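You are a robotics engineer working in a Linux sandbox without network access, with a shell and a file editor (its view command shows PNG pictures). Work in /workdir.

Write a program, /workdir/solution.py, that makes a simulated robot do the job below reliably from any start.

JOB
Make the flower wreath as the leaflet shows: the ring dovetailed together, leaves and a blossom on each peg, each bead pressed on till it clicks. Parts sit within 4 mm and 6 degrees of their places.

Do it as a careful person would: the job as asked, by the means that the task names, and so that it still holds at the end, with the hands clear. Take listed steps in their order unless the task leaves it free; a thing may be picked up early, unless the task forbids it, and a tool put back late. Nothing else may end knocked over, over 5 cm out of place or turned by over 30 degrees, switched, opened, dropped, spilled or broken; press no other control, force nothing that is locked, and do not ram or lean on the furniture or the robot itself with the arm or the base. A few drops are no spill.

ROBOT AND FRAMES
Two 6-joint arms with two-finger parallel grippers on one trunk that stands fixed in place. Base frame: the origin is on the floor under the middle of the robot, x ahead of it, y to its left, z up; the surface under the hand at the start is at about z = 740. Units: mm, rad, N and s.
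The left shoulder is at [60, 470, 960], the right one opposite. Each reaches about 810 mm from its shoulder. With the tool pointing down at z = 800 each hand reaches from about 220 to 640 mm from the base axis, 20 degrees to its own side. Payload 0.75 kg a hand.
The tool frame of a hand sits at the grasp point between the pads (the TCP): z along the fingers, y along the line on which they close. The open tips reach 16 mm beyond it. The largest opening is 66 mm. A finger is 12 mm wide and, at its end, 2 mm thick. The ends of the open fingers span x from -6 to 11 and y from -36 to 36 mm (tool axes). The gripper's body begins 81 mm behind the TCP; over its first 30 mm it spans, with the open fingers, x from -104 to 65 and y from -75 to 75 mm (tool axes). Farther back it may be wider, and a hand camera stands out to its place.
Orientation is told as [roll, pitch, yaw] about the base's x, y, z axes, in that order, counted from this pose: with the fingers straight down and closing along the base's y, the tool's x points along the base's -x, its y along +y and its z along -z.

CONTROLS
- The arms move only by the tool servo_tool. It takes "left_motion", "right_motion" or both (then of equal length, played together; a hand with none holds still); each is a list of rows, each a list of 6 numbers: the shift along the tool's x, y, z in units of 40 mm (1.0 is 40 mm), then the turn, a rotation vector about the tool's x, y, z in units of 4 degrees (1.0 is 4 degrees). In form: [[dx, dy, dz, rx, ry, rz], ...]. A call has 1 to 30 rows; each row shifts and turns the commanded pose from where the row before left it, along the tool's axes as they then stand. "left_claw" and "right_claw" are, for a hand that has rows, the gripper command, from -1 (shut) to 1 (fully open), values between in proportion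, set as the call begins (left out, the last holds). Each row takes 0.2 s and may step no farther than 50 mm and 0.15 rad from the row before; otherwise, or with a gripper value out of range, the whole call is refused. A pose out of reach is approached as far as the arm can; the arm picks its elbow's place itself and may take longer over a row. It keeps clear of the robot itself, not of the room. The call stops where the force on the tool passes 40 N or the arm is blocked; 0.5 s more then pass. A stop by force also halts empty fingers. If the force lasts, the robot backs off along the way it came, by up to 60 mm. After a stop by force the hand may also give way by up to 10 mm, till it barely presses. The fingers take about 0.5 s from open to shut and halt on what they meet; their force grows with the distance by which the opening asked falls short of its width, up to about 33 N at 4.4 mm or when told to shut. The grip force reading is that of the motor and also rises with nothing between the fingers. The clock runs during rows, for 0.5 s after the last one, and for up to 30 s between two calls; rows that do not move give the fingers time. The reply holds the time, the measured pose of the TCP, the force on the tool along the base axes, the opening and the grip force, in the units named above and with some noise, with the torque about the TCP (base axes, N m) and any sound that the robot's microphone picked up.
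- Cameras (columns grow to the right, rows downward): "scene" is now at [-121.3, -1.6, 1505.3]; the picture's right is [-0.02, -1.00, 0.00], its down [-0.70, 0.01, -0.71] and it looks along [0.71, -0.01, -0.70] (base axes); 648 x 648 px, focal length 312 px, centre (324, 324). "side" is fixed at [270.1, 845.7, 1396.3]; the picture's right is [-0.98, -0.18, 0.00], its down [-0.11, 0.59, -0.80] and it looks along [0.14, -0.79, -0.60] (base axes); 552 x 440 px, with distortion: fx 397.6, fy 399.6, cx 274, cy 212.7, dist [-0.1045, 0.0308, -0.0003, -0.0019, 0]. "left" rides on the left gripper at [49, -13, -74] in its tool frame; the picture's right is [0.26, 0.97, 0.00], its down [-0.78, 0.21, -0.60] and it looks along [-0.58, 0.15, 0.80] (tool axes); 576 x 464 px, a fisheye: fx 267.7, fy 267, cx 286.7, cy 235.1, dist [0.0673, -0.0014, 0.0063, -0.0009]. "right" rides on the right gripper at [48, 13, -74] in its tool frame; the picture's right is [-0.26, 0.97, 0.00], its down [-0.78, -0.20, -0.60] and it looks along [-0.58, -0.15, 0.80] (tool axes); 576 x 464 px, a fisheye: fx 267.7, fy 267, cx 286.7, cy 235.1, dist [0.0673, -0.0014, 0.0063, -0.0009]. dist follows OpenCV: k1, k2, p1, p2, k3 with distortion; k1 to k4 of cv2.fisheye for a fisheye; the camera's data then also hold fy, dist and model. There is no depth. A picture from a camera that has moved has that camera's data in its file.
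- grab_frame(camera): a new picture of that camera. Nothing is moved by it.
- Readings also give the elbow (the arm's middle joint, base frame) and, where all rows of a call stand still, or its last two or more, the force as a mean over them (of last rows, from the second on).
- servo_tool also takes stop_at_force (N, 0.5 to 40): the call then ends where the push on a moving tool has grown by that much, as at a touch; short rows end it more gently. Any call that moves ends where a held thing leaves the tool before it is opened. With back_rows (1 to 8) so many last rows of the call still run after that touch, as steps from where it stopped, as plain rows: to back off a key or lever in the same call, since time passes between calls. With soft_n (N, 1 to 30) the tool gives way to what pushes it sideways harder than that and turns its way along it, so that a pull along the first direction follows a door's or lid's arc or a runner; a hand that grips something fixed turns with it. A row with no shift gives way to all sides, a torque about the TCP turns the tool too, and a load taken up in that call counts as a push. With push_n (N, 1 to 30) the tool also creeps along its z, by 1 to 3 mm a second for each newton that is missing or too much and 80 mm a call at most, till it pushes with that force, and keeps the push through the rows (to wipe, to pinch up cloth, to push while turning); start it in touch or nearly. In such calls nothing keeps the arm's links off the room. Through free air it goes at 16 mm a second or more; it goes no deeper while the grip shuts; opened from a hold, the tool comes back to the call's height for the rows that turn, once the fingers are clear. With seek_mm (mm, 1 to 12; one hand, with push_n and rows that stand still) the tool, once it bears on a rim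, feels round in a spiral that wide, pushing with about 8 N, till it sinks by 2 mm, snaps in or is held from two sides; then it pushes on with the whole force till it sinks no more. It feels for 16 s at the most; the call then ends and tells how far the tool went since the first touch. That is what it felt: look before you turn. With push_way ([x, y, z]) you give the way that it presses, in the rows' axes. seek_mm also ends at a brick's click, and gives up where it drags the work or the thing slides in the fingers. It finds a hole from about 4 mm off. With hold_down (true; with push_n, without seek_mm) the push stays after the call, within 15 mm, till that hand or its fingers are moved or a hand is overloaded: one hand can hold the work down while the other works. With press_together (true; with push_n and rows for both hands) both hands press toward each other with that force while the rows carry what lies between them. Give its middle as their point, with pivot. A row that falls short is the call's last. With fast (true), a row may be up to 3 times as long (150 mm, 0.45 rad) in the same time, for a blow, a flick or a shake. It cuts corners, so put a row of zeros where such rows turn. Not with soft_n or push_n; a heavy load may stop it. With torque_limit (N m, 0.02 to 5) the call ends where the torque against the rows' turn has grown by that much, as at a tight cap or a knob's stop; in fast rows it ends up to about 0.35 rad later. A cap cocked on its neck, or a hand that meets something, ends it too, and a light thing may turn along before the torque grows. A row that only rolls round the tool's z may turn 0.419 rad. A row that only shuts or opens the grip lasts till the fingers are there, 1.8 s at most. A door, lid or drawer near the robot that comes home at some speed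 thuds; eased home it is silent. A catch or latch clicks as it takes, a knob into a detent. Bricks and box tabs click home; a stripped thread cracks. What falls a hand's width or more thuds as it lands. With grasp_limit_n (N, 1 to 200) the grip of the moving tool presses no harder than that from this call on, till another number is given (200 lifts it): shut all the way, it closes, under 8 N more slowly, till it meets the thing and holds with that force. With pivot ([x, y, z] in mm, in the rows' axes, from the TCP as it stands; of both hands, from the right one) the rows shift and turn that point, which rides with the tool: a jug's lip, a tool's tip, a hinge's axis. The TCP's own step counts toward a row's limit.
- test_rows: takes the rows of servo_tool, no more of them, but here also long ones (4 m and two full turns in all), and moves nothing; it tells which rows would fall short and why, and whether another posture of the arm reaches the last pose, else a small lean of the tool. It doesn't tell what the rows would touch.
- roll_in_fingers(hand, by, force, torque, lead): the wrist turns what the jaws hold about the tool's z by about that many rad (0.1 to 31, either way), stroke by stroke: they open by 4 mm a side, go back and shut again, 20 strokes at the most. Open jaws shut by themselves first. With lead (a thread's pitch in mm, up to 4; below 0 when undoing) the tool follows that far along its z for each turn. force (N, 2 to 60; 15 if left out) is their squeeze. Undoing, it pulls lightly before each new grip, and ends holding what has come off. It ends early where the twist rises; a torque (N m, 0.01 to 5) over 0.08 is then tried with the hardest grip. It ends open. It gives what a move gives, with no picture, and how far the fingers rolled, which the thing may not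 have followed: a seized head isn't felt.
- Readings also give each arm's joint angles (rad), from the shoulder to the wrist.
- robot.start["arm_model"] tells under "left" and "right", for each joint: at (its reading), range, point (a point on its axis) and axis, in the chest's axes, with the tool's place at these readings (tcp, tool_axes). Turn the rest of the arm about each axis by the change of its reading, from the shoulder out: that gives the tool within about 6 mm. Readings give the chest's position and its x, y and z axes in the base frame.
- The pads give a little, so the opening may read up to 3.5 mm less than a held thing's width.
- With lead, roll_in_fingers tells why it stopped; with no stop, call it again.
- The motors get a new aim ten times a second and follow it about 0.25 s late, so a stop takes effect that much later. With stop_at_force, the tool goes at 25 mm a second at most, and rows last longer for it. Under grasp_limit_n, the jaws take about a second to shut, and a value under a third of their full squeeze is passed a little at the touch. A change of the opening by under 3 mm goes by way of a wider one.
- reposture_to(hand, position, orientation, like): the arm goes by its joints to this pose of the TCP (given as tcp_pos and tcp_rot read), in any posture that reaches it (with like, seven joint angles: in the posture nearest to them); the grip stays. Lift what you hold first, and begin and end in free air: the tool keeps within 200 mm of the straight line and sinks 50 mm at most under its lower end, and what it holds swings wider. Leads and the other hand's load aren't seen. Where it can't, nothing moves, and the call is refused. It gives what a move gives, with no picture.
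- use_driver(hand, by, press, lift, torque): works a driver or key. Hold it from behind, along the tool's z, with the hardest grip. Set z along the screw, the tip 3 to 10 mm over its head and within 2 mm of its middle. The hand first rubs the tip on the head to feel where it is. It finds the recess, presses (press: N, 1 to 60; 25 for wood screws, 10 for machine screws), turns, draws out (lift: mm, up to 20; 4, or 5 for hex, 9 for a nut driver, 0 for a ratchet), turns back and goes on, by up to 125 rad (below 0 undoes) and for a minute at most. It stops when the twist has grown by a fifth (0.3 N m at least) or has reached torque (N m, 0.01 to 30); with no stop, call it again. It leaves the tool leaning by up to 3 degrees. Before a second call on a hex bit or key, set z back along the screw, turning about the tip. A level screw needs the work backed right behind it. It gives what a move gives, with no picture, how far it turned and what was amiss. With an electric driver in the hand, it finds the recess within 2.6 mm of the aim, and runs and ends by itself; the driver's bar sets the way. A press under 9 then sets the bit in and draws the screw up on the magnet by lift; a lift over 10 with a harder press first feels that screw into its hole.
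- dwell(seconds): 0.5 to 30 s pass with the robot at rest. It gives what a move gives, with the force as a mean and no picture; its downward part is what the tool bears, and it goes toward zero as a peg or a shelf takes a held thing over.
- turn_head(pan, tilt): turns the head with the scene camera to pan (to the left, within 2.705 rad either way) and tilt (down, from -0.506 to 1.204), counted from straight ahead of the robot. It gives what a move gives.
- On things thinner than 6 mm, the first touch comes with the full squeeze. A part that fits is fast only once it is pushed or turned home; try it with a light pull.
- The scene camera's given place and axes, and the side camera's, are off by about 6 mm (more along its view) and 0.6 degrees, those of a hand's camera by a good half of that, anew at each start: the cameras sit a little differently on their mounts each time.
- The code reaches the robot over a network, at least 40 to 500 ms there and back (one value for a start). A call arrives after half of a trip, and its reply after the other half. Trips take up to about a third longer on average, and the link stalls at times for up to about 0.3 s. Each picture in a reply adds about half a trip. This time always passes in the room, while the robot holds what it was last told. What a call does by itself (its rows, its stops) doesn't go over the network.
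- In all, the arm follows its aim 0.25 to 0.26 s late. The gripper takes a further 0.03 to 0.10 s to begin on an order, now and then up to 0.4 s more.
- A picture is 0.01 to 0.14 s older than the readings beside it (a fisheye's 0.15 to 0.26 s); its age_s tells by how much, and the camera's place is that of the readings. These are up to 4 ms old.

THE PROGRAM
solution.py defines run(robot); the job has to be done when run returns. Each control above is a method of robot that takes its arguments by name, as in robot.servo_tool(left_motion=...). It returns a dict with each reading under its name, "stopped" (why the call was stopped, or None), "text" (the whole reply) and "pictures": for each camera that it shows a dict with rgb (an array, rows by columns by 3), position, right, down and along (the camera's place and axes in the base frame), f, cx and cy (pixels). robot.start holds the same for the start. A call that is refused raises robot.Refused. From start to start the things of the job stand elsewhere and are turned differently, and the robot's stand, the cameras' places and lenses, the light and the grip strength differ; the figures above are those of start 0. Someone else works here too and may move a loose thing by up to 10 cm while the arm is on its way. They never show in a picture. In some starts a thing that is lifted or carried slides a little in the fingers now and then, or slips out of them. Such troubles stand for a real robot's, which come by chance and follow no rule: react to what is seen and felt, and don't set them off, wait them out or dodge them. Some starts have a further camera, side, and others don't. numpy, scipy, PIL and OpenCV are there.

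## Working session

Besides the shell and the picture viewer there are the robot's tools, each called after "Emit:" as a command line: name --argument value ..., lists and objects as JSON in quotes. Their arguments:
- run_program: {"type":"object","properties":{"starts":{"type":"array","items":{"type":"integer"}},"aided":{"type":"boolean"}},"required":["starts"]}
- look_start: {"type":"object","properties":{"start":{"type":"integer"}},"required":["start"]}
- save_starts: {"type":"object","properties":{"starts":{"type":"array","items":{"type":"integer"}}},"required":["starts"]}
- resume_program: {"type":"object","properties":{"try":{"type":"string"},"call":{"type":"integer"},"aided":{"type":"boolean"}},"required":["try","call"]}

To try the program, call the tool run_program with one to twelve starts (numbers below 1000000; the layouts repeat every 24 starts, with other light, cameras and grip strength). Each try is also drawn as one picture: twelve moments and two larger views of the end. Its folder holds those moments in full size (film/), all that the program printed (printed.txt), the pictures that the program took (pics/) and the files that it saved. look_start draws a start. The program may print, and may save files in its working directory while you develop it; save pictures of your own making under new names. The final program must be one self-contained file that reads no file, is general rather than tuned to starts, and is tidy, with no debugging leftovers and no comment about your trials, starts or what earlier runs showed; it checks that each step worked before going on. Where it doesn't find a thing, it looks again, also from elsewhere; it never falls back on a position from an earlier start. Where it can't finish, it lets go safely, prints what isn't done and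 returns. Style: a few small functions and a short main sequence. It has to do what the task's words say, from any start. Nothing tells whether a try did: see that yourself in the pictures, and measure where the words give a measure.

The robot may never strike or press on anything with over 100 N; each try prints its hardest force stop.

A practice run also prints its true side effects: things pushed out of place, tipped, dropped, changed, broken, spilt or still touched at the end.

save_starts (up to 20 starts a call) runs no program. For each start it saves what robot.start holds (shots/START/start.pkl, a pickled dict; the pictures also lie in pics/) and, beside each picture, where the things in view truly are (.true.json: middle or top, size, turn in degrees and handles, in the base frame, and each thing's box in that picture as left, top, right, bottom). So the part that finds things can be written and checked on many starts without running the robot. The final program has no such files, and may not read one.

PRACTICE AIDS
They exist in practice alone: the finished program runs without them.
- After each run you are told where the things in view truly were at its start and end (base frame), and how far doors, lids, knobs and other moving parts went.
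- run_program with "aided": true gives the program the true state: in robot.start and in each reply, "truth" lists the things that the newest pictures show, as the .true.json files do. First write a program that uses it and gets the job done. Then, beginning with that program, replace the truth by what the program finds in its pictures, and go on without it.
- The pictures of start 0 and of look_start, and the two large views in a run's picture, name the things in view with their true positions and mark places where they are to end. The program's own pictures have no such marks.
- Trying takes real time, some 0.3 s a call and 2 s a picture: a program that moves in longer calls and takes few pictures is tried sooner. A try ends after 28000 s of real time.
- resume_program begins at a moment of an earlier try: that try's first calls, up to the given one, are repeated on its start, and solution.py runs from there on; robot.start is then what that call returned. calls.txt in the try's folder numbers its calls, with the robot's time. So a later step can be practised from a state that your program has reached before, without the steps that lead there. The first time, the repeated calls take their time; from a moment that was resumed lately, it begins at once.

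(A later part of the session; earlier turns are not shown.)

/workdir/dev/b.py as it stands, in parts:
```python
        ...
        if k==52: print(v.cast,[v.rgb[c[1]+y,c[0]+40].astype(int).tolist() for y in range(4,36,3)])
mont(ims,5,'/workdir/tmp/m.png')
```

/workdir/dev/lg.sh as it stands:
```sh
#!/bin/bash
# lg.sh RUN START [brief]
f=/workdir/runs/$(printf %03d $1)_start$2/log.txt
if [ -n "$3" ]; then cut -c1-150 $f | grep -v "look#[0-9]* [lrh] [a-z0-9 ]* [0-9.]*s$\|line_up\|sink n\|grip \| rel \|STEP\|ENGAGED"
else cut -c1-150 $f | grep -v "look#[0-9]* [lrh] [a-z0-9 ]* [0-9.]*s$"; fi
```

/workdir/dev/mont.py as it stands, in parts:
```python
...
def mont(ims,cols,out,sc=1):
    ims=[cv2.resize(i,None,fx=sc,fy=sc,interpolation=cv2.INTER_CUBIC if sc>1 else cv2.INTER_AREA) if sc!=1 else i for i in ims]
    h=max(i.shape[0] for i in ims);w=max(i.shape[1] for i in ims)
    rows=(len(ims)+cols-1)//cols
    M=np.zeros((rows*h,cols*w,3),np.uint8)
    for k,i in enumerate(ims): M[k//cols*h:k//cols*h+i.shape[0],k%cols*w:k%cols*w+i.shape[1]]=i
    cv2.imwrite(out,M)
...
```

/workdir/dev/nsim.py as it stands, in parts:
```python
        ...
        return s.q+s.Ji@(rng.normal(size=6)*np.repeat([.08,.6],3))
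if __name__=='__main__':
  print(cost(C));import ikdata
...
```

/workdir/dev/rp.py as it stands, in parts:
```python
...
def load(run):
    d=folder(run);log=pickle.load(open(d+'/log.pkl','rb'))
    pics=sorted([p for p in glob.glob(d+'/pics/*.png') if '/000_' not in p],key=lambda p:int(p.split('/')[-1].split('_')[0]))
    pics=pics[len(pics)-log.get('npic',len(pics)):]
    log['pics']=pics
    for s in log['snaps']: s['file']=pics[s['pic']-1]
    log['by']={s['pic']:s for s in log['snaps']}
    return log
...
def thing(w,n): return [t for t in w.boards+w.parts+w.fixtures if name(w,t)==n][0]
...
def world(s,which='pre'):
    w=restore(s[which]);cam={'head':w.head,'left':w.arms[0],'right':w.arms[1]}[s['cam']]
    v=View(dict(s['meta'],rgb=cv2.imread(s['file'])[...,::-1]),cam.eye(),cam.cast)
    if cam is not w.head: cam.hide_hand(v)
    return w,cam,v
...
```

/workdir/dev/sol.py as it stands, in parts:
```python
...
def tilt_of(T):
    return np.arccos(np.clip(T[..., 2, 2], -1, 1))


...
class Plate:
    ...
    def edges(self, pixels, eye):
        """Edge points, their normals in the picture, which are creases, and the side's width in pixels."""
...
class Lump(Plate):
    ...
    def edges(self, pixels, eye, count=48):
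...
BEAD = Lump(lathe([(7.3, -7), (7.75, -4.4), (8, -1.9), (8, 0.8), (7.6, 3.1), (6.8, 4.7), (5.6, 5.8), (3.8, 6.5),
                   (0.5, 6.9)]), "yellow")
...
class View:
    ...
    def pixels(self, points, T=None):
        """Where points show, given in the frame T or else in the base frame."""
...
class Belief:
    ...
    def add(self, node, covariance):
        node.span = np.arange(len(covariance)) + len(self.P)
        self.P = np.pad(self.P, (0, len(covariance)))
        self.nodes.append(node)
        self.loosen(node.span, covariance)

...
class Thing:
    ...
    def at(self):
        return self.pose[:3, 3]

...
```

Emit:
run_program --starts '[0,1,2,3,4,5,6,7,8,9,10,11]' --aided true

```text
start 0: the program ran to its end; ended at 470 s after 266 calls; force stops 0; side effects: wreath arc4 is still touched; wreath leaves5 is still touched; picture: runs/017_start0/film.png
truly, at the start (base frame, mm): bow segment middle [606.0, -138.0, 756.0], turned -94.0 degrees; ring segment middle [329.0, -119.0, 758.0], turned -81.0 degrees; leaf spray middle [618.0, -307.0, 762.0], turned -90.0 degrees; felt blossom middle [549.0, -501.0, 763.0], turned -67.0 degrees; ring segment middle [393.0, 422.0, 755.0], turned 101.0 degrees; leaf spray middle [538.0, -307.0, 762.0], turned -90.0 degrees; felt blossom middle [604.0, -421.0, 763.0], turned -44.0 degrees; ring segment middle [537.0, 281.0, 765.0], turned -167.0 degrees; leaf spray middle [458.0, -306.0, 762.0], turned -90.0 degrees; felt blossom middle [498.0, -420.0, 763.0], turned -21.0 degrees; ring segment middle [477.0, -112.0, 758.0], turned -59.0 degrees; leaf spray middle [378.0, -306.0, 762.0], turned -90.0 degrees; felt blossom middle [447.0, -500.0, 763.0], turned 2.0 degrees; ring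 segment middle [392.0, 114.0, 765.0], turned 50.0 degrees; leaf spray middle [400.0, 266.0, 762.0], turned 0.0 degrees; felt blossom middle [392.0, -420.0, 763.0], turned 25.0 degrees
truly, at the end (base frame, mm): bow segment middle [542.0, -64.0, 756.0], turned -79.0 degrees; ring segment middle [329.0, -119.0, 758.0], turned -81.0 degrees; leaf spray middle [618.0, -307.0, 762.0], turned -90.0 degrees; felt blossom middle [549.0, -501.0, 763.0], turned -67.0 degrees; ring segment middle [393.0, 422.0, 755.0], turned 101.0 degrees; leaf spray middle [538.0, -307.0, 762.0], turned -90.0 degrees; felt blossom middle [604.0, -421.0, 763.0], turned -44.0 degrees; ring segment middle [537.0, 281.0, 765.0], turned -167.0 degrees; leaf spray middle [458.0, -306.0, 762.0], turned -90.0 degrees; felt blossom middle [498.0, -420.0, 763.0], turned -21.0 degrees; ring segment middle [475.0, 3.0, 758.0], turned -18.0 degrees; leaf spray middle [378.0, -306.0, 762.0], turned -90.0 degrees; felt blossom middle [447.0, -500.0, 763.0], turned 2.0 degrees; ring segment middle [392.0, 114.0, 765.0], turned 50.0 degrees; leaf spray middle [473.0, 8.0, 757.0], turned 162.0 degrees; felt blossom middle [392.0, -420.0, 763.0], turned 25.0 degrees

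start 1: the program ran to its end; ended at 131 s after 60 calls; force stops 0; side effects: none; picture: runs/017_start1/film.png
truly, at the start (base frame, mm): bow segment middle [478.0, 39.0, 756.0], turned -76.0 degrees; ring segment middle [494.0, 188.0, 763.0], turned 102.0 degrees; leaf spray middle [598.0, -174.0, 762.0], turned -92.0 degrees; felt blossom middle [522.0, -365.0, 763.0], turned -69.0 degrees; ring segment middle [511.0, 553.0, 755.0], turned -177.0 degrees; leaf spray middle [518.0, -171.0, 762.0], turned -92.0 degrees; felt blossom middle [580.0, -287.0, 763.0], turned -46.0 degrees; ring segment middle [400.0, 543.0, 762.0], turned 85.0 degrees; leaf spray middle [439.0, -167.0, 762.0], turned -92.0 degrees; felt blossom middle [474.0, -282.0, 763.0], turned -23.0 degrees; ring segment middle [581.0, 86.0, 758.0], turned -86.0 degrees; leaf spray middle [359.0, -164.0, 762.0], turned -92.0 degrees; felt blossom middle [420.0, -360.0, 763.0], turned 0.0 degrees; ring segment middle [351.0, 197.0, 764.0], turned -96.0 degrees; leaf spray middle [400.0, 416.0, 762.0], turned 0.0 degrees; felt blossom middle [368.0, -278.0, 763.0], turned 23.0 degrees
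truly, at the end (base frame, mm): bow segment middle [478.0, 39.0, 756.0], turned -76.0 degrees; ring segment middle [494.0, 188.0, 763.0], turned 102.0 degrees; leaf spray middle [598.0, -174.0, 762.0], turned -92.0 degrees; felt blossom middle [522.0, -365.0, 763.0], turned -69.0 degrees; ring segment middle [511.0, 553.0, 755.0], turned -177.0 degrees; leaf spray middle [518.0, -171.0, 762.0], turned -92.0 degrees; felt blossom middle [580.0, -287.0, 763.0], turned -46.0 degrees; ring segment middle [400.0, 543.0, 762.0], turned 85.0 degrees; leaf spray middle [439.0, -167.0, 762.0], turned -92.0 degrees; felt blossom middle [474.0, -282.0, 763.0], turned -23.0 degrees; ring segment middle [581.0, 86.0, 758.0], turned -86.0 degrees; leaf spray middle [359.0, -164.0, 762.0], turned -92.0 degrees; felt blossom middle [420.0, -360.0, 763.0], turned 0.0 degrees; ring segment middle [351.0, 197.0, 764.0], turned -96.0 degrees; leaf spray middle [400.0, 416.0, 762.0], turned 0.0 degrees; felt blossom middle [368.0, -278.0, 763.0], turned 23.0 degrees

start 2: the program ran to its end; ended at 471 s after 260 calls; force stops 0; side effects: wreath leaves3 is still touched; picture: runs/017_start2/film.png
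truly, at the start (base frame, mm): bow segment middle [551.0, 63.0, 756.0], turned -8.0 degrees; ring segment middle [445.0, 146.0, 758.0], turned -91.0 degrees; leaf spray middle [598.0, -116.0, 762.0], turned -92.0 degrees; felt blossom middle [522.0, -307.0, 763.0], turned -69.0 degrees; ring segment middle [426.0, 251.0, 764.0], turned -5.0 degrees; leaf spray middle [518.0, -113.0, 762.0], turned -92.0 degrees; felt blossom middle [580.0, -229.0, 763.0], turned -46.0 degrees; ring segment middle [581.0, 178.0, 758.0], turned -174.0 degrees; leaf spray middle [438.0, -110.0, 762.0], turned -92.0 degrees; felt blossom middle [474.0, -224.0, 763.0], turned -23.0 degrees; ring segment middle [334.0, 74.0, 758.0], turned -90.0 degrees; leaf spray middle [358.0, -106.0, 762.0], turned -92.0 degrees; felt blossom middle [420.0, -302.0, 763.0], turned 0.0 degrees; ring segment middle [471.0, 610.0, 755.0], turned -168.0 degrees; leaf spray middle [400.0, 466.0, 762.0], turned 0.0 degrees; felt blossom middle [368.0, -220.0, 763.0], turned 23.0 degrees
truly, at the end (base frame, mm): bow segment middle [404.0, 189.0, 756.0], turned 36.0 degrees; ring segment middle [472.0, 391.0, 765.0], turned 180.0 degrees; leaf spray middle [598.0, -116.0, 762.0], turned -92.0 degrees; felt blossom middle [522.0, -307.0, 763.0], turned -69.0 degrees; ring segment middle [491.0, 296.0, 765.0], turned -120.0 degrees; leaf spray middle [518.0, -113.0, 762.0], turned -92.0 degrees; felt blossom middle [580.0, -229.0, 763.0], turned -46.0 degrees; ring segment middle [581.0, 178.0, 758.0], turned -174.0 degrees; leaf spray middle [367.0, 98.0, 755.0], turned -84.0 degrees; felt blossom middle [474.0, -224.0, 763.0], turned -23.0 degrees; ring segment middle [371.0, 100.0, 758.0], turned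 96.0 degrees; leaf spray middle [358.0, -106.0, 762.0], turned -92.0 degrees; felt blossom middle [420.0, -302.0, 763.0], turned 0.0 degrees; ring segment middle [471.0, 610.0, 755.0], turned -168.0 degrees; leaf spray middle [400.0, 466.0, 762.0], turned 0.0 degrees; felt blossom middle [368.0, -220.0, 763.0], turned 23.0 degrees

start 3: the program ran to its end; ended at 144 s after 66 calls; force stops 0; side effects: none; picture: runs/017_start3/film.png
truly, at the start (base frame, mm): bow segment middle [457.0, -40.0, 756.0], turned -3.0 degrees; ring segment middle [565.0, 16.0, 758.0], turned -93.0 degrees; leaf spray middle [583.0, -235.0, 762.0], turned -90.0 degrees; felt blossom middle [517.0, -430.0, 763.0], turned -67.0 degrees; ring segment middle [595.0, 174.0, 765.0], turned -22.0 degrees; leaf spray middle [503.0, -235.0, 762.0], turned -90.0 degrees; felt blossom middle [571.0, -349.0, 763.0], turned -44.0 degrees; ring segment middle [634.0, 480.0, 761.0], turned 7.0 degrees; leaf spray middle [424.0, -236.0, 762.0], turned -90.0 degrees; felt blossom middle [465.0, -349.0, 763.0], turned -21.0 degrees; ring segment middle [427.0, 176.0, 765.0], turned -143.0 degrees; leaf spray middle [344.0, -237.0, 762.0], turned -90.0 degrees; felt blossom middle [415.0, -429.0, 763.0], turned 2.0 degrees; ring segment middle [409.0, 278.0, 765.0], turned 0.0 degrees; leaf spray middle [400.0, 366.0, 762.0], turned 0.0 degrees; felt blossom middle [358.0, -350.0, 763.0], turned 25.0 degrees
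truly, at the end (base frame, mm): bow segment middle [457.0, -40.0, 756.0], turned -3.0 degrees; ring segment middle [565.0, 16.0, 758.0], turned -93.0 degrees; leaf spray middle [583.0, -235.0, 762.0], turned -90.0 degrees; felt blossom middle [517.0, -430.0, 763.0], turned -67.0 degrees; ring segment middle [595.0, 174.0, 765.0], turned -22.0 degrees; leaf spray middle [503.0, -235.0, 762.0], turned -90.0 degrees; felt blossom middle [571.0, -349.0, 763.0], turned -44.0 degrees; ring segment middle [634.0, 480.0, 761.0], turned 7.0 degrees; leaf spray middle [424.0, -236.0, 762.0], turned -90.0 degrees; felt blossom middle [465.0, -349.0, 763.0], turned -21.0 degrees; ring segment middle [427.0, 176.0, 765.0], turned -143.0 degrees; leaf spray middle [344.0, -237.0, 762.0], turned -90.0 degrees; felt blossom middle [415.0, -429.0, 763.0], turned 2.0 degrees; ring segment middle [409.0, 278.0, 765.0], turned 0.0 degrees; leaf spray middle [400.0, 366.0, 762.0], turned 0.0 degrees; felt blossom middle [358.0, -350.0, 763.0], turned 25.0 degrees

start 4: the program ran to its end; ended at 21 s after 12 calls; force stops 0; side effects: none; picture: runs/017_start4/film.png
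truly, at the start (base frame, mm): bow segment middle [559.0, -52.0, 756.0], turned -106.0 degrees; ring segment middle [418.0, -113.0, 758.0], turned -37.0 degrees; leaf spray middle [553.0, -258.0, 762.0], turned -90.0 degrees; felt blossom middle [486.0, -453.0, 763.0], turned -67.0 degrees; ring segment middle [515.0, 228.0, 765.0], turned 0.0 degrees; leaf spray middle [473.0, -259.0, 762.0], turned -90.0 degrees; felt blossom middle [540.0, -372.0, 763.0], turned -44.0 degrees; ring segment middle [633.0, 322.0, 762.0], turned -157.0 degrees; leaf spray middle [393.0, -259.0, 762.0], turned -90.0 degrees; felt blossom middle [434.0, -372.0, 763.0], turned -21.0 degrees; ring segment middle [339.0, 482.0, 755.0], turned -107.0 degrees; leaf spray middle [313.0, -260.0, 762.0], turned -90.0 degrees; felt blossom middle [384.0, -453.0, 763.0], turned 2.0 degrees; ring segment middle [421.0, 44.0, 758.0], turned 92.0 degrees; leaf spray middle [350.0, 316.0, 762.0], turned 0.0 degrees; felt blossom middle [328.0, -373.0, 763.0], turned 25.0 degrees
truly, at the end (base frame, mm): bow segment middle [559.0, -52.0, 756.0], turned -106.0 degrees; ring segment middle [418.0, -113.0, 758.0], turned -37.0 degrees; leaf spray middle [553.0, -258.0, 762.0], turned -90.0 degrees; felt blossom middle [486.0, -453.0, 763.0], turned -67.0 degrees; ring segment middle [515.0, 228.0, 765.0], turned 0.0 degrees; leaf spray middle [473.0, -259.0, 762.0], turned -90.0 degrees; felt blossom middle [540.0, -372.0, 763.0], turned -44.0 degrees; ring segment middle [633.0, 322.0, 762.0], turned -157.0 degrees; leaf spray middle [393.0, -259.0, 762.0], turned -90.0 degrees; felt blossom middle [434.0, -372.0, 763.0], turned -21.0 degrees; ring segment middle [339.0, 482.0, 755.0], turned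 -107.0 degrees; leaf spray middle [313.0, -260.0, 762.0], turned -90.0 degrees; felt blossom middle [384.0, -453.0, 763.0], turned 2.0 degrees; ring segment middle [421.0, 44.0, 758.0], turned 92.0 degrees; leaf spray middle [350.0, 316.0, 762.0], turned 0.0 degrees; felt blossom middle [328.0, -373.0, 763.0], turned 25.0 degrees

start 5: the program ran to its end; ended at 471 s after 306 calls; force stops 0; side effects: wreath leaves2 is still touched; wreath arc5 is still touched; picture: runs/017_start5/film.png
truly, at the start (base frame, mm): bow segment middle [527.0, 49.0, 756.0], turned 26.0 degrees; ring segment middle [551.0, 256.0, 765.0], turned -89.0 degrees; leaf spray middle [593.0, -181.0, 762.0], turned -86.0 degrees; felt blossom middle [537.0, -380.0, 763.0], turned -63.0 degrees; ring segment middle [552.0, 561.0, 755.0], turned -172.0 degrees; leaf spray middle [513.0, -186.0, 762.0], turned -86.0 degrees; felt blossom middle [587.0, -296.0, 763.0], turned -40.0 degrees; ring segment middle [559.0, 382.0, 765.0], turned -179.0 degrees; leaf spray middle [434.0, -191.0, 762.0], turned -86.0 degrees; felt blossom middle [481.0, -302.0, 763.0], turned -17.0 degrees; ring segment middle [418.0, 195.0, 763.0], turned 9.0 degrees; leaf spray middle [354.0, -196.0, 762.0], turned -86.0 degrees; felt blossom middle [436.0, -385.0, 763.0], turned 6.0 degrees; ring segment middle [690.0, 380.0, 755.0], turned 115.0 degrees; leaf spray middle [400.0, 416.0, 762.0], turned 0.0 degrees; felt blossom middle [375.0, -309.0, 763.0], turned 29.0 degrees
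truly, at the end (base frame, mm): bow segment middle [537.0, 77.0, 756.0], turned -62.0 degrees; ring segment middle [551.0, 256.0, 765.0], turned -89.0 degrees; leaf spray middle [593.0, -181.0, 762.0], turned -86.0 degrees; felt blossom middle [537.0, -380.0, 763.0], turned -63.0 degrees; ring segment middle [552.0, 561.0, 755.0], turned -172.0 degrees; leaf spray middle [530.0, -19.0, 755.0], turned -122.0 degrees; felt blossom middle [587.0, -296.0, 763.0], turned -40.0 degrees; ring segment middle [558.0, 382.0, 765.0], turned -179.0 degrees; leaf spray middle [434.0, -191.0, 762.0], turned -86.0 degrees; felt blossom middle [481.0, -302.0, 763.0], turned -17.0 degrees; ring segment middle [418.0, 195.0, 763.0], turned 10.0 degrees; leaf spray middle [354.0, -196.0, 762.0], turned -86.0 degrees; felt blossom middle [436.0, -385.0, 763.0], turned 6.0 degrees; ring segment middle [524.0, -19.0, 758.0], turned -121.0 degrees; leaf spray middle [399.0, 416.0, 762.0], turned 0.0 degrees; felt blossom middle [375.0, -309.0, 763.0], turned 29.0 degrees

start 6: the program ran to its end; ended at 123 s after 59 calls; force stops 0; side effects: none; picture: runs/017_start6/film.png
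truly, at the start (base frame, mm): bow segment middle [365.0, 23.0, 756.0], turned -16.0 degrees; ring segment middle [495.0, 176.0, 758.0], turned 176.0 degrees; leaf spray middle [583.0, -112.0, 762.0], turned -90.0 degrees; felt blossom middle [515.0, -306.0, 763.0], turned -67.0 degrees; ring segment middle [585.0, 436.0, 765.0], turned -35.0 degrees; leaf spray middle [503.0, -112.0, 762.0], turned -90.0 degrees; felt blossom middle [570.0, -225.0, 763.0], turned -44.0 degrees; ring segment middle [455.0, 307.0, 765.0], turned -99.0 degrees; leaf spray middle [423.0, -112.0, 762.0], turned -90.0 degrees; felt blossom middle [464.0, -225.0, 763.0], turned -21.0 degrees; ring segment middle [357.0, 223.0, 762.0], turned -69.0 degrees; leaf spray middle [343.0, -112.0, 762.0], turned -90.0 degrees; felt blossom middle [413.0, -305.0, 763.0], turned 2.0 degrees; ring segment middle [611.0, 629.0, 755.0], turned 48.0 degrees; leaf spray middle [400.0, 466.0, 762.0], turned 0.0 degrees; felt blossom middle [357.0, -226.0, 763.0], turned 25.0 degrees
truly, at the end (base frame, mm): bow segment middle [365.0, 23.0, 756.0], turned -16.0 degrees; ring segment middle [440.0, 136.0, 758.0], turned 171.0 degrees; leaf spray middle [583.0, -112.0, 762.0], turned -90.0 degrees; felt blossom middle [515.0, -306.0, 763.0], turned -67.0 degrees; ring segment middle [585.0, 436.0, 765.0], turned -35.0 degrees; leaf spray middle [503.0, -112.0, 762.0], turned -90.0 degrees; felt blossom middle [570.0, -225.0, 763.0], turned -44.0 degrees; ring segment middle [455.0, 307.0, 765.0], turned -99.0 degrees; leaf spray middle [423.0, -112.0, 762.0], turned -90.0 degrees; felt blossom middle [464.0, -225.0, 763.0], turned -21.0 degrees; ring segment middle [357.0, 223.0, 762.0], turned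 -69.0 degrees; leaf spray middle [343.0, -112.0, 762.0], turned -90.0 degrees; felt blossom middle [413.0, -305.0, 763.0], turned 2.0 degrees; ring segment middle [611.0, 629.0, 755.0], turned 48.0 degrees; leaf spray middle [400.0, 466.0, 762.0], turned 0.0 degrees; felt blossom middle [357.0, -226.0, 763.0], turned 25.0 degrees

start 7: the program ran to its end; ended at 143 s after 60 calls; force stops 0; side effects: none; picture: runs/017_start7/film.png
truly, at the start (base frame, mm): bow segment middle [503.0, -95.0, 756.0], turned 162.0 degrees; ring segment middle [687.0, 279.0, 755.0], turned 83.0 degrees; leaf spray middle [617.0, -315.0, 762.0], turned -91.0 degrees; felt blossom middle [547.0, -508.0, 763.0], turned -68.0 degrees; ring segment middle [561.0, 100.0, 765.0], turned -66.0 degrees; leaf spray middle [537.0, -314.0, 762.0], turned -91.0 degrees; felt blossom middle [602.0, -428.0, 763.0], turned -45.0 degrees; ring segment middle [556.0, 214.0, 765.0], turned -172.0 degrees; leaf spray middle [457.0, -313.0, 762.0], turned -91.0 degrees; felt blossom middle [496.0, -426.0, 763.0], turned -22.0 degrees; ring segment middle [368.0, -21.0, 758.0], turned -93.0 degrees; leaf spray middle [377.0, -312.0, 762.0], turned -91.0 degrees; felt blossom middle [445.0, -506.0, 763.0], turned 1.0 degrees; ring segment middle [357.0, 124.0, 765.0], turned 95.0 degrees; leaf spray middle [400.0, 266.0, 762.0], turned 0.0 degrees; felt blossom middle [390.0, -425.0, 763.0], turned 24.0 degrees
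truly, at the end (base frame, mm): bow segment middle [503.0, -95.0, 756.0], turned 162.0 degrees; ring segment middle [687.0, 279.0, 755.0], turned 83.0 degrees; leaf spray middle [617.0, -315.0, 762.0], turned -91.0 degrees; felt blossom middle [547.0, -508.0, 763.0], turned -68.0 degrees; ring segment middle [561.0, 100.0, 765.0], turned -66.0 degrees; leaf spray middle [537.0, -314.0, 762.0], turned -91.0 degrees; felt blossom middle [602.0, -428.0, 763.0], turned -45.0 degrees; ring segment middle [556.0, 214.0, 765.0], turned -172.0 degrees; leaf spray middle [457.0, -313.0, 762.0], turned -91.0 degrees; felt blossom middle [496.0, -426.0, 763.0], turned -22.0 degrees; ring segment middle [368.0, -21.0, 758.0], turned -93.0 degrees; leaf spray middle [377.0, -312.0, 762.0], turned -91.0 degrees; felt blossom middle [445.0, -506.0, 763.0], turned 1.0 degrees; ring segment middle [357.0, 124.0, 765.0], turned 95.0 degrees; leaf spray middle [400.0, 266.0, 762.0], turned 0.0 degrees; felt blossom middle [390.0, -425.0, 763.0], turned 24.0 degrees

start 8: the program ran to its end; ended at 471 s after 348 calls; force stops 0; side effects: wreath arc1 is still touched; wreath leaves4 is still touched; picture: runs/017_start8/film.png
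truly, at the start (base frame, mm): bow segment middle [432.0, -103.0, 756.0], turned -118.0 degrees; ring segment middle [575.0, 87.0, 762.0], turned -172.0 degrees; leaf spray middle [645.0, -277.0, 762.0], turned -86.0 degrees; felt blossom middle [592.0, -475.0, 763.0], turned -63.0 degrees; ring segment middle [448.0, 12.0, 758.0], turned -5.0 degrees; leaf spray middle [565.0, -283.0, 762.0], turned -86.0 degrees; felt blossom middle [640.0, -391.0, 763.0], turned -40.0 degrees; ring segment middle [737.0, 315.0, 762.0], turned -176.0 degrees; leaf spray middle [486.0, -289.0, 762.0], turned -86.0 degrees; felt blossom middle [535.0, -399.0, 763.0], turned -17.0 degrees; ring segment middle [405.0, 131.0, 765.0], turned 6.0 degrees; leaf spray middle [406.0, -295.0, 762.0], turned -86.0 degrees; felt blossom middle [490.0, -482.0, 763.0], turned 6.0 degrees; ring segment middle [614.0, 219.0, 765.0], turned -150.0 degrees; leaf spray middle [450.0, 316.0, 762.0], turned 0.0 degrees; felt blossom middle [429.0, -407.0, 763.0], turned 29.0 degrees
truly, at the end (base frame, mm): bow segment middle [506.0, -136.0, 756.0], turned -168.0 degrees; ring segment middle [573.0, -68.0, 758.0], turned -107.0 degrees; leaf spray middle [645.0, -277.0, 762.0], turned -86.0 degrees; felt blossom middle [592.0, -475.0, 763.0], turned -63.0 degrees; ring segment middle [448.0, 12.0, 758.0], turned -5.0 degrees; leaf spray middle [565.0, -283.0, 762.0], turned -86.0 degrees; felt blossom middle [640.0, -391.0, 763.0], turned -40.0 degrees; ring segment middle [737.0, 315.0, 762.0], turned -176.0 degrees; leaf spray middle [486.0, -289.0, 762.0], turned -86.0 degrees; felt blossom middle [535.0, -399.0, 763.0], turned -17.0 degrees; ring segment middle [405.0, 131.0, 765.0], turned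 6.0 degrees; leaf spray middle [580.0, -65.0, 760.0], turned 72.0 degrees; felt blossom middle [490.0, -482.0, 763.0], turned 6.0 degrees; ring segment middle [614.0, 219.0, 765.0], turned -150.0 degrees; leaf spray middle [450.0, 316.0, 762.0], turned 0.0 degrees; felt blossom middle [429.0, -407.0, 763.0], turned 29.0 degrees

start 9: the program ran to its end; ended at 128 s after 57 calls; force stops 0; side effects: none; picture: runs/017_start9/film.png
truly, at the start (base frame, mm): bow segment middle [367.0, -4.0, 756.0], turned -91.0 degrees; ring segment middle [606.0, 173.0, 765.0], turned 54.0 degrees; leaf spray middle [608.0, -212.0, 762.0], turned -88.0 degrees; felt blossom middle [547.0, -409.0, 763.0], turned -65.0 degrees; ring segment middle [506.0, 508.0, 760.0], turned 66.0 degrees; leaf spray middle [528.0, -215.0, 762.0], turned -88.0 degrees; felt blossom middle [599.0, -326.0, 763.0], turned -42.0 degrees; ring segment middle [673.0, 405.0, 762.0], turned 70.0 degrees; leaf spray middle [448.0, -218.0, 762.0], turned -88.0 degrees; felt blossom middle [493.0, -330.0, 763.0], turned -19.0 degrees; ring segment middle [530.0, 6.0, 758.0], turned 101.0 degrees; leaf spray middle [368.0, -222.0, 762.0], turned -88.0 degrees; felt blossom middle [445.0, -412.0, 763.0], turned 4.0 degrees; ring segment middle [368.0, 159.0, 765.0], turned 56.0 degrees; leaf spray middle [400.0, 366.0, 762.0], turned 0.0 degrees; felt blossom middle [387.0, -334.0, 763.0], turned 27.0 degrees
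truly, at the end (base frame, mm): bow segment middle [367.0, -4.0, 756.0], turned -91.0 degrees; ring segment middle [606.0, 173.0, 765.0], turned 54.0 degrees; leaf spray middle [608.0, -212.0, 762.0], turned -88.0 degrees; felt blossom middle [547.0, -409.0, 763.0], turned -65.0 degrees; ring segment middle [506.0, 508.0, 760.0], turned 66.0 degrees; leaf spray middle [528.0, -215.0, 762.0], turned -88.0 degrees; felt blossom middle [599.0, -326.0, 763.0], turned -42.0 degrees; ring segment middle [673.0, 405.0, 762.0], turned 70.0 degrees; leaf spray middle [448.0, -218.0, 762.0], turned -88.0 degrees; felt blossom middle [493.0, -330.0, 763.0], turned -19.0 degrees; ring segment middle [530.0, 6.0, 758.0], turned 101.0 degrees; leaf spray middle [368.0, -222.0, 762.0], turned -88.0 degrees; felt blossom middle [445.0, -412.0, 763.0], turned 4.0 degrees; ring segment middle [368.0, 159.0, 765.0], turned 56.0 degrees; leaf spray middle [400.0, 366.0, 762.0], turned 0.0 degrees; felt blossom middle [387.0, -334.0, 763.0], turned 27.0 degrees

start 10: the program ran to its end; ended at 165 s after 70 calls; force stops 1, the hardest at 41 N; side effects: none; picture: runs/017_start10/film.png
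truly, at the start (base frame, mm): bow segment middle [468.0, -12.0, 756.0], turned -43.0 degrees; ring segment middle [616.0, 152.0, 764.0], turned -79.0 degrees; leaf spray middle [617.0, -213.0, 762.0], turned -91.0 degrees; felt blossom middle [545.0, -406.0, 763.0], turned -68.0 degrees; ring segment middle [565.0, 278.0, 765.0], turned 0.0 degrees; leaf spray middle [537.0, -211.0, 762.0], turned -91.0 degrees; felt blossom middle [601.0, -326.0, 763.0], turned -45.0 degrees; ring segment middle [565.0, 358.0, 765.0], turned 0.0 degrees; leaf spray middle [457.0, -210.0, 762.0], turned -91.0 degrees; felt blossom middle [495.0, -324.0, 763.0], turned -22.0 degrees; ring segment middle [498.0, 138.0, 762.0], turned 162.0 degrees; leaf spray middle [377.0, -209.0, 762.0], turned -91.0 degrees; felt blossom middle [443.0, -403.0, 763.0], turned 1.0 degrees; ring segment middle [370.0, 241.0, 765.0], turned 90.0 degrees; leaf spray middle [400.0, 366.0, 762.0], turned 0.0 degrees; felt blossom middle [389.0, -322.0, 763.0], turned 24.0 degrees
truly, at the end (base frame, mm): bow segment middle [468.0, -12.0, 756.0], turned -43.0 degrees; ring segment middle [616.0, 152.0, 764.0], turned -79.0 degrees; leaf spray middle [617.0, -213.0, 762.0], turned -91.0 degrees; felt blossom middle [545.0, -406.0, 763.0], turned -68.0 degrees; ring segment middle [565.0, 278.0, 765.0], turned 0.0 degrees; leaf spray middle [537.0, -211.0, 762.0], turned -91.0 degrees; felt blossom middle [601.0, -326.0, 763.0], turned -45.0 degrees; ring segment middle [565.0, 358.0, 765.0], turned 0.0 degrees; leaf spray middle [457.0, -210.0, 762.0], turned -91.0 degrees; felt blossom middle [495.0, -324.0, 763.0], turned -22.0 degrees; ring segment middle [498.0, 138.0, 762.0], turned 162.0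 degrees; leaf spray middle [377.0, -209.0, 762.0], turned -91.0 degrees; felt blossom middle [443.0, -403.0, 763.0], turned 1.0 degrees; ring segment middle [370.0, 241.0, 765.0], turned 90.0 degrees; leaf spray middle [400.0, 366.0, 762.0], turned 0.0 degrees; felt blossom middle [389.0, -322.0, 763.0], turned 24.0 degrees

start 11: the program ran to its end; ended at 471 s after 310 calls; force stops 0; side effects: wreath leaves1 is still touched; picture: runs/017_start11/film.png
truly, at the start (base frame, mm): bow segment middle [403.0, 1.0, 756.0], turned -96.0 degrees; ring segment middle [546.0, 17.0, 758.0], turned 37.0 degrees; leaf spray middle [598.0, -223.0, 762.0], turned -88.0 degrees; felt blossom middle [536.0, -419.0, 763.0], turned -65.0 degrees; ring segment middle [693.0, 303.0, 760.0], turned -118.0 degrees; leaf spray middle [518.0, -226.0, 762.0], turned -88.0 degrees; felt blossom middle [588.0, -337.0, 763.0], turned -42.0 degrees; ring segment middle [577.0, 302.0, 765.0], turned 90.0 degrees; leaf spray middle [438.0, -228.0, 762.0], turned -88.0 degrees; felt blossom middle [482.0, -340.0, 763.0], turned -19.0 degrees; ring segment middle [409.0, 198.0, 765.0], turned 0.0 degrees; leaf spray middle [358.0, -231.0, 762.0], turned -88.0 degrees; felt blossom middle [434.0, -422.0, 763.0], turned 4.0 degrees; ring segment middle [418.0, 293.0, 765.0], turned -170.0 degrees; leaf spray middle [400.0, 366.0, 762.0], turned 0.0 degrees; felt blossom middle [376.0, -344.0, 763.0], turned 27.0 degrees
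truly, at the end (base frame, mm): bow segment middle [544.0, 47.0, 756.0], turned -60.0 degrees; ring segment middle [642.0, -403.0, 765.0], turned 60.0 degrees; leaf spray middle [540.0, -48.0, 763.0], turned -121.0 degrees; felt blossom middle [536.0, -419.0, 763.0], turned -65.0 degrees; ring segment middle [534.0, -48.0, 758.0], turned -121.0 degrees; leaf spray middle [518.0, -226.0, 762.0], turned -88.0 degrees; felt blossom middle [588.0, -337.0, 763.0], turned -42.0 degrees; ring segment middle [577.0, 302.0, 765.0], turned 90.0 degrees; leaf spray middle [438.0, -228.0, 762.0], turned -88.0 degrees; felt blossom middle [482.0, -340.0, 763.0], turned -19.0 degrees; ring segment middle [409.0, 198.0, 765.0], turned 0.0 degrees; leaf spray middle [358.0, -231.0, 762.0], turned -88.0 degrees; felt blossom middle [434.0, -422.0, 763.0], turned 4.0 degrees; ring segment middle [418.0, 293.0, 765.0], turned -170.0 degrees; leaf spray middle [400.0, 366.0, 762.0], turned 0.0 degrees; felt blossom middle [376.0, -344.0, 763.0], turned 27.0 degrees
```

```bash
cd /workdir; for s in 1 3 4 6 7 9 10; do echo == $s; dev/lg.sh 17 $s b | grep -v "fingers\|^ *[~^]\| ring (\|^    [a-z]\|in h$" | sed 's/ y0.0 t0.0//; s/File "solution.py", line//' | cut -c1-130; done
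```

```text
== 1
  12 survey bo00.34 be40.27 mat (484.0 60.0 740.0)
  94  bead be4 True (628.8 547.6 747.0)
  98  bead be1 True (410.0 359.6 759.6 y0.4 t64.0)
 103  bead be0 True (298.0 295.9 748.2 y-54.5 t105.5)
 108  bead be3 True (695.8 199.7 748.6 y-132.6 t77.6)
 111  bead be2 True (551.2 167.4 750.0)
 111 PICK call 46 be0 left cost inf w16 (298.5 296.3 748.1 y-54.6 t105.5) lean -42 at [0.8 0.  0.2] to (326.0 -378.0 757.7 y0.0 t5
 111 TROUBLE no hand can get at a bead ['in lay_down', 'in pick']
 115 PICK call 49 be0 left cost inf w16 (298.5 296.3 748.1 y-54.6 t105.5) lean -42 at [0.8 0.  0.2] to (326.0 -378.0 757.7 y0.0 t5
 115 TROUBLE no hand can get at a bead ['in lay_down', 'in pick']
 118 PICK call 52 be0 left cost inf w16 (298.5 296.3 748.1 y-54.6 t105.5) lean -42 at [0.8 0.  0.2] to (326.0 -378.0 757.7 y0.0 t5
 118 TROUBLE no hand can get at a bead ['in lay_down', 'in pick']
 121 PICK call 55 be0 left cost inf w16 (298.5 296.3 748.1 y-54.6 t105.5) lean -42 at [0.8 0.  0.2] to (326.0 -378.0 757.7 y0.0 t5
 121 TROUBLE no hand can get at a bead ['in lay_down', 'in pick']
 125 PICK call 58 be1 left cost 0.5 w16 (410.2 359.8 758.9 y0.2 t64.0) lean 11 at [ 1.8  0.  -0.9] to (524.0 282.0 757.7 y-90.0 t5
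 131  bead be1 True (410.6 359.6 757.0)
 131 TROUBLE the bead lies otherwise than planned ['in lay_down', 'in pick']
: too many troubles

 131 END calls 60 pics 19 cpu 7
== 3
   9 survey bo00.30 mat (492.0 20.0 740.0)
  80  bead be1 True (435.8 511.9 748.3 y-28.0 t121.3)
  83  bead be0 True (316.5 501.6 748.4 y70.4 t80.7)
  85  bead be2 True (370.6 487.0 748.5 y73.4 t79.2)
  89  bead be4 True (458.8 443.6 758.1 y-3.1 t104.4)
  93  bead be3 True (666.6 290.0 747.0)
  93 PICK call 43 be0 left cost 1.6 w16 (319.2 502.0 748.4 y70.1 t80.7) lean 30 at [ 1.2  0.  -0.2] to (502.0 304.0 757.7 y-90.0 t
 107  bead be0 True (317.9 500.2 748.0 y-28.1 t98.0)
 107 TROUBLE the bead lies otherwise than planned ['in lay_down', 'in pick']
 111 PICK call 49 be0 left cost 6.5 w16 (317.9 500.2 748.0 y-28.1 t98.0) lean 30 at [1.2 0.  0.2] to (502.0 304.0 758.8 y-90.0 t17
 116  bead be0 True (319.0 500.6 747.0)
 116 TROUBLE the bead lies otherwise than planned ['in lay_down', 'in pick']
 120 PICK call 54 be1 left cost 3.7 w16 (439.2 512.7 748.1 y-28.2 t121.4) lean 37 at [0.9 0.  0.5] to (392.0 238.0 759.6 y60.0 t28
 124  bead be1 True (440.0 511.7 747.0)
 124 TROUBLE the bead lies otherwise than planned ['in lay_down', 'in pick']
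 128 PICK call 59 be2 left cost 1.1 w16 (373.3 486.6 748.3 y73.3 t79.3) lean 21 at [ 1.6  0.  -0.3] to (502.0 304.0 757.7 y-90.0 t
 134  bead be2 True (371.1 486.2 747.0)
 134 TROUBLE the bead lies otherwise than planned ['in lay_down', 'in pick']
 138 PICK call 64 be4 left cost 1.0 w16 (460.8 444.7 758.4 y-3.0 t104.3) lean -0 at [2.4 0.  0.6] to (458.0 414.0 758.0 y150.0 t90
 143  bead be4 True (462.7 444.7 757.0)
 143 TROUBLE the bead lies otherwise than planned ['in lay_down', 'in pick']
: too many troubles

 143 END calls 66 pics 23 cpu 10
== 4
   8 survey bo00.44 mat (436.0 -36.0 740.0)
  13  look#2 r bl0 MISS pi0 0.3s
  17  look#3 r  MISS pi0 0.3s
  21  look#4 r  MISS pi0 0.2s
Traceback (most recent call last):
<run_path>.Trouble: the right camera shows nothing known

  21 END calls 12 pics 4 cpu 3
== 6
   8 survey bo00.29 be40.49 mat (468.0 104.0 740.0)
  88  bead be0 True (365.2 593.9 747.0)
  93  bead be2 True (694.8 515.9 748.0 y-108.9 t92.0)
  99  bead be3 True (292.7 376.5 747.0)
 104  bead be4 True (616.6 356.4 757.0)
 107  bead be1 True (629.8 222.1 750.0)
 107 PICK call 45 be2 left cost inf w16 (692.6 518.1 749.4 y-108.3 t91.7) lean -42 at [0.8 0.  0. ] to (326.0 -312.0 757.7 y0.0 t5
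 107 TROUBLE no hand can get at a bead ['in lay_down', 'in pick']
 110 PICK call 48 be2 left cost inf w16 (692.6 518.1 749.4 y-108.3 t91.7) lean -42 at [0.8 0.  0. ] to (326.0 -312.0 757.7 y0.0 t5
 110 TROUBLE no hand can get at a bead ['in lay_down', 'in pick']
 113 PICK call 51 be2 left cost inf w16 (692.6 518.1 749.4 y-108.3 t91.7) lean -42 at [0.8 0.  0. ] to (326.0 -312.0 757.7 y0.0 t5
 113 TROUBLE no hand can get at a bead ['in lay_down', 'in pick']
 116 PICK call 54 be2 left cost inf w16 (692.6 518.1 749.4 y-108.3 t91.7) lean -42 at [0.8 0.  0. ] to (326.0 -312.0 757.7 y0.0 t5
 116 TROUBLE no hand can get at a bead ['in lay_down', 'in pick']
 120 PICK call 57 se3 left cost 0.6 w42 (489.3 176.9 743.0 y-93.3 t1.1) lean 12 at [0.  0.  3.5] to (480.0 414.0 750.0 y90.0 t0.0)
 123  look#19 l le1 le3 ma0 se0 MISS se3 0.2s
 123 TROUBLE the segment does not show where it was ['in advance', 'in lay_down', 'in pick', 'in expect']
: too many troubles

 123 END calls 59 pics 19 cpu 7
== 7
   9 survey bo00.27 be40.55 mat (484.0 -72.0 740.0)
  95  bead be1 True (395.6 434.1 747.0)
  99  bead be0 True (286.6 387.1 748.2 y0.3 t113.1)
 104  bead be4 True (535.5 375.6 747.0)
 111  bead be3 True (677.6 182.5 749.5 y109.7 t66.2)
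 115  bead be2 True (425.9 67.5 757.0)
 115 PICK call 45 be0 left cost 1.4 w16 (287.5 386.4 748.4 y0.3 t113.2) lean 21 at [1.5 0.  0.6] to (370.0 216.0 758.0 y60.0 t90.0
 127  bead be0 True (288.8 385.7 747.0)
 127 TROUBLE the bead lies otherwise than planned ['in lay_down', 'in pick']
 131 PICK call 51 be3 left cost inf w16 (677.6 182.4 749.5 y109.8 t66.1) lean -42 at [ 0.8  0.  -0.3] to (326.0 -180.0 750.7 y0.0 
 131 TROUBLE no hand can get at a bead ['in lay_down', 'in pick']
 135 PICK call 54 be3 left cost inf w16 (677.6 182.4 749.5 y109.8 t66.1) lean -42 at [ 0.8  0.  -0.3] to (326.0 -180.0 750.7 y0.0 
 135 TROUBLE no hand can get at a bead ['in lay_down', 'in pick']
 139 PICK call 57 be3 left cost inf w16 (677.6 182.4 749.5 y109.8 t66.1) lean -42 at [ 0.8  0.  -0.3] to (326.0 -180.0 750.7 y0.0 
 139 TROUBLE no hand can get at a bead ['in lay_down', 'in pick']
 143 PICK call 60 be3 left cost inf w16 (677.6 182.4 749.5 y109.8 t66.1) lean -42 at [ 0.8  0.  -0.3] to (326.0 -180.0 750.7 y0.0 
 143 TROUBLE no hand can get at a bead ['in lay_down', 'in pick']
: too many troubles

 143 END calls 60 pics 19 cpu 6
== 9
   9 survey bo00.38 mat (480.0 4.0 740.0)
  85  bead be1 True (308.7 502.2 748.5 y69.8 t79.5)
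  93  bead be2 True (303.4 402.3 748.0 y-75.4 t92.6)
  96  bead be0 True (290.4 339.0 747.0)
 100  bead be3 True (447.7 286.8 757.0)
 104  bead be4 True (497.8 202.2 758.2 y-178.2 t109.0)
 104 PICK call 43 be1 left cost 1.8 w16 (305.6 501.7 747.4 y69.3 t79.4) lean 30 at [ 1.2  0.  -0.2] to (524.0 304.0 757.7 y-90.0 t
 111  bead be1 True (304.2 498.5 747.0)
 111 TROUBLE the bead lies otherwise than planned ['in lay_down', 'in pick']
 116 PICK call 48 be2 left cost inf w16 (300.2 401.8 748.3 y-75.8 t92.8) lean -42 at [0.8 0.  0. ] to (326.0 -400.0 757.7 y0.0 t5.
 116 TROUBLE no hand can get at a bead ['in lay_down', 'in pick']
 120 PICK call 51 be2 left cost inf w16 (300.2 401.8 748.3 y-75.8 t92.8) lean -42 at [0.8 0.  0. ] to (326.0 -400.0 757.7 y0.0 t5.
 120 TROUBLE no hand can get at a bead ['in lay_down', 'in pick']
 124 PICK call 54 be2 left cost inf w16 (300.2 401.8 748.3 y-75.8 t92.8) lean -42 at [0.8 0.  0. ] to (326.0 -400.0 757.7 y0.0 t5.
 124 TROUBLE no hand can get at a bead ['in lay_down', 'in pick']
 128 PICK call 57 be2 left cost inf w16 (300.2 401.8 748.3 y-75.8 t92.8) lean -42 at [0.8 0.  0. ] to (326.0 -400.0 757.7 y0.0 t5.
 128 TROUBLE no hand can get at a bead ['in lay_down', 'in pick']
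: too many troubles

 128 END calls 57 pics 19 cpu 7
== 10
   8 survey bo00.33 mat (500.0 28.0 740.0)
  82  bead be0 True (303.3 479.2 748.1 y132.4 t85.9)
  87  bead be4 True (586.6 476.9 747.0)
  91  bead be2 True (343.8 420.6 757.0)
  98  bead be1 True (305.9 364.6 747.0)
 103  bead be3 True (652.9 277.2 760.0 y108.3 t56.3)
 103 PICK call 43 be0 left cost 6.2 w16 (303.5 477.8 749.2 y131.7 t85.8) lean 30 at [ 1.2  0.  -0.1] to (436.0 260.0 757.7 y-120.0
 120  bead be0 True (303.2 476.9 748.0 y28.9 t97.8)
 120 TROUBLE the bead lies otherwise than planned ['in lay_down', 'in pick']
 124 PICK call 50 be0 left cost 6.8 w16 (303.2 476.9 748.0 y28.9 t97.8) lean 30 at [1.2 0.  0.2] to (458.0 260.0 758.0 y60.0 t90.0
 131  bead be0 True (302.3 478.4 748.0 y-62.7 t97.2)
 131 TROUBLE the bead lies otherwise than planned ['in lay_down', 'in pick']
 135 PICK call 55 be0 left cost 4.9 w16 (302.3 478.4 748.0 y-62.7 t97.2) lean 37 at [1.  0.  0.1] to (348.0 128.0 750.7 y30.0 t5.7
 141  bead be0 True (303.2 478.1 748.6 y111.0 t78.3)
 141 TROUBLE the bead lies otherwise than planned ['in lay_down', 'in pick']
 145 PICK call 60 be0 left cost 4.0 w16 (303.2 478.1 748.6 y111.0 t78.3) lean 30 at [ 1.2  0.  -0.3] to (458.0 260.0 757.7 y60.0 t
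 148  bead be0 True (303.0 478.1 748.6 y111.0 t78.3)
 150  bead be0 True (304.6 477.8 748.3 y-159.1 t123.6)
 155 STOPPED stopped in row 16 (left hand): the force on the tool passed its limit at 41 N (the readings are from after the stop);
 155 TEXT stops so far: 1, the hardest at 41 N
 155 TEXT stopped in row 16 (left hand): the force on the tool passed its limit at 41 N (the readings are from after the stop); th
 155 TROUBLE the left arm stopped: stopped in row 16 (left hand): the force on the tool passed its limit at 41 N (the readings are
 157 TEXT stops so far: 1, the hardest at 41 N
 158 TEXT stops so far: 1, the hardest at 41 N
 159 TEXT stops so far: 1, the hardest at 41 N
 159 PICK call 68 be3 left cost 2.0 w16 (652.8 277.3 760.1 y108.4 t56.3) lean 30 at [ 1.   0.  -0.7] to (348.0 128.0 750.7 y-150.0
 165 TEXT stops so far: 1, the hardest at 41 N
 165  bead be3 True (654.6 275.6 757.0)
 165 TROUBLE the bead lies otherwise than planned ['in lay_down', 'in pick']
: too many troubles

 165 END calls 70 pics 24 cpu 9
```

```bash
cd /workdir && cat > dev/beadset.py <<'E'
from rp import *
def cases(runs):
    for r in runs:
        log=load(r)
        for s in log['snaps']:
            for nm in s['wanted']:
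                if nm.startswith('be') and s['cam']!='head':
                    w,c,v=world(s,'post');b=thing(w,nm)
                    if not b.holder: yield r,s['pic'],nm,w,c,v,b
def crop(v,b,lab,size=104,Ts=()):
    p=v.pixels(b.at[None])[0];r=int(267*12/norm(b.at-v.T[:3,3]));im=cv2.getRectSubPix(np.uint8(v.rgb[...,::-1]),(2*r+1,2*r+1),tuple(p));im=cv2.resize(im,(size,size),interpolation=cv2.INTER_CUBIC)
    for T,col in Ts:
        for q in v.pixels(BEAD.edges(lambda p:v.pixels(p,T),None)[0],T): cv2.circle(im,tuple(((q-p)*size/(2*r+1)+size/2).astype(int).tolist()),0,col,1)
    cv2.putText(im,lab,(1,10),0,.35,(255,255,255));return im
R17=['17_%d'%k for k in (0,1,2,3,5,6,7,8,9,10,11)]
if __name__=='__main__':
    from mont import mont
    ims=[];done=set()
    for r,n,nm,w,c,v,b in cases(sys.argv[1:] or R17):
        if (r,nm) in done and r!='17_0': continue
        done.add((r,nm));ims.append(crop(v,b,'%s:%d %s %.0f'%(r[3:],n,nm[2],np.degrees(tilt_of(b.T)))))
    mont(ims,12,'/workdir/tmp/m.png')
E
rm tmp/m.png; python3 dev/beadset.py; dev/lg.sh 17 0 | sed 's/ y0.0 t0.0//' | awk '$1>95 && $1<230' | grep -v "line_up\|STEP" | cut -c1-140
```

```text
  98  bead be0 True (439.9 20.2 750.0)
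 100  bead be1 True (356.3 15.8 750.0)
 100 PICK call 45 be2 left cost 0.5 w16 (577.1 395.0 748.4 y66.2 t145.9) lean 11 at [1.1 0.  1.7] to (502.0 194.0 758.0 y30.0 t90.0)
 106  bead be2 True (576.6 395.0 747.9 y66.0 t145.9)
 108  bead be2 True (576.6 394.6 747.9 y66.1 t145.9)
 114  sink n 2 off 0.67 -1.6
 116  grip 0.0 -> 16.0
 130  sink n 1 off 0.89 0.4
 132  grip 27.0 -> 26.8
 135  bead be2 True (500.1 188.4 758.0 y-149.9 t90.3)
 135 PUT be2 (500.1 188.4 758.0 y-149.9 t90.3)
 135 PICK call 66 be2 left cost 3.0 w16 (500.1 188.4 758.0 y-149.9 t90.3) lean 30 at [1.2 0.  0. ] to (370.0 172.0 757.7 y30.0 t5.7)
 140  bead be2 True (500.6 186.7 758.0 y-149.9 t90.3)
 142  bead be2 True (500.3 185.9 758.1 y-148.9 t104.8)
 176  sink n 3 off 19.64 95.9
 176 TROUBLE the fingers do not get round the bead ['in lay_down', 'in pick']
 179 PICK call 86 be2 left cost 3.0 w16 (500.3 185.9 758.1 y-148.9 t104.8) lean 30 at [1.2 0.  0.3] to (370.0 172.0 758.8 y30.0 t17.2)
 182  bead be2 True (499.9 185.8 758.1 y28.7 t88.1)
 184  bead be2 True (499.7 186.2 758.1 y28.7 t88.1)
 190  sink n 2 off 0.56 -0.7
 191  grip 0.0 -> 15.3
 203  sink n 1 off 0.79 0.2
 205  grip 26.3 -> 26.7
 208  bead be2 True (364.6 169.5 757.0)
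 208  level be2 -1.8 t0.0
 208 PUT be2 (364.8 169.6 758.6 y-0.0 t0.0)
 208 PICK call 106 be4 left cost 1.1 w16 (640.3 418.2 750.6 y114.7 t72.6) lean 21 at [ 1.5  0.  -0.5] to (524.0 194.0 757.7 y30.0 t5.7)
 214  bead be4 True (641.8 414.9 747.0)
 214 TROUBLE the bead lies otherwise than planned ['in lay_down', 'in pick']
 218 PICK call 111 se2 left cost 3.4 w42 (485.3 -109.6 742.9 y31.0 t0.3) lean 30 at [-6.9 35.6  4.2] to (502.0 194.0 750.0 y120.0 t0.0)
```

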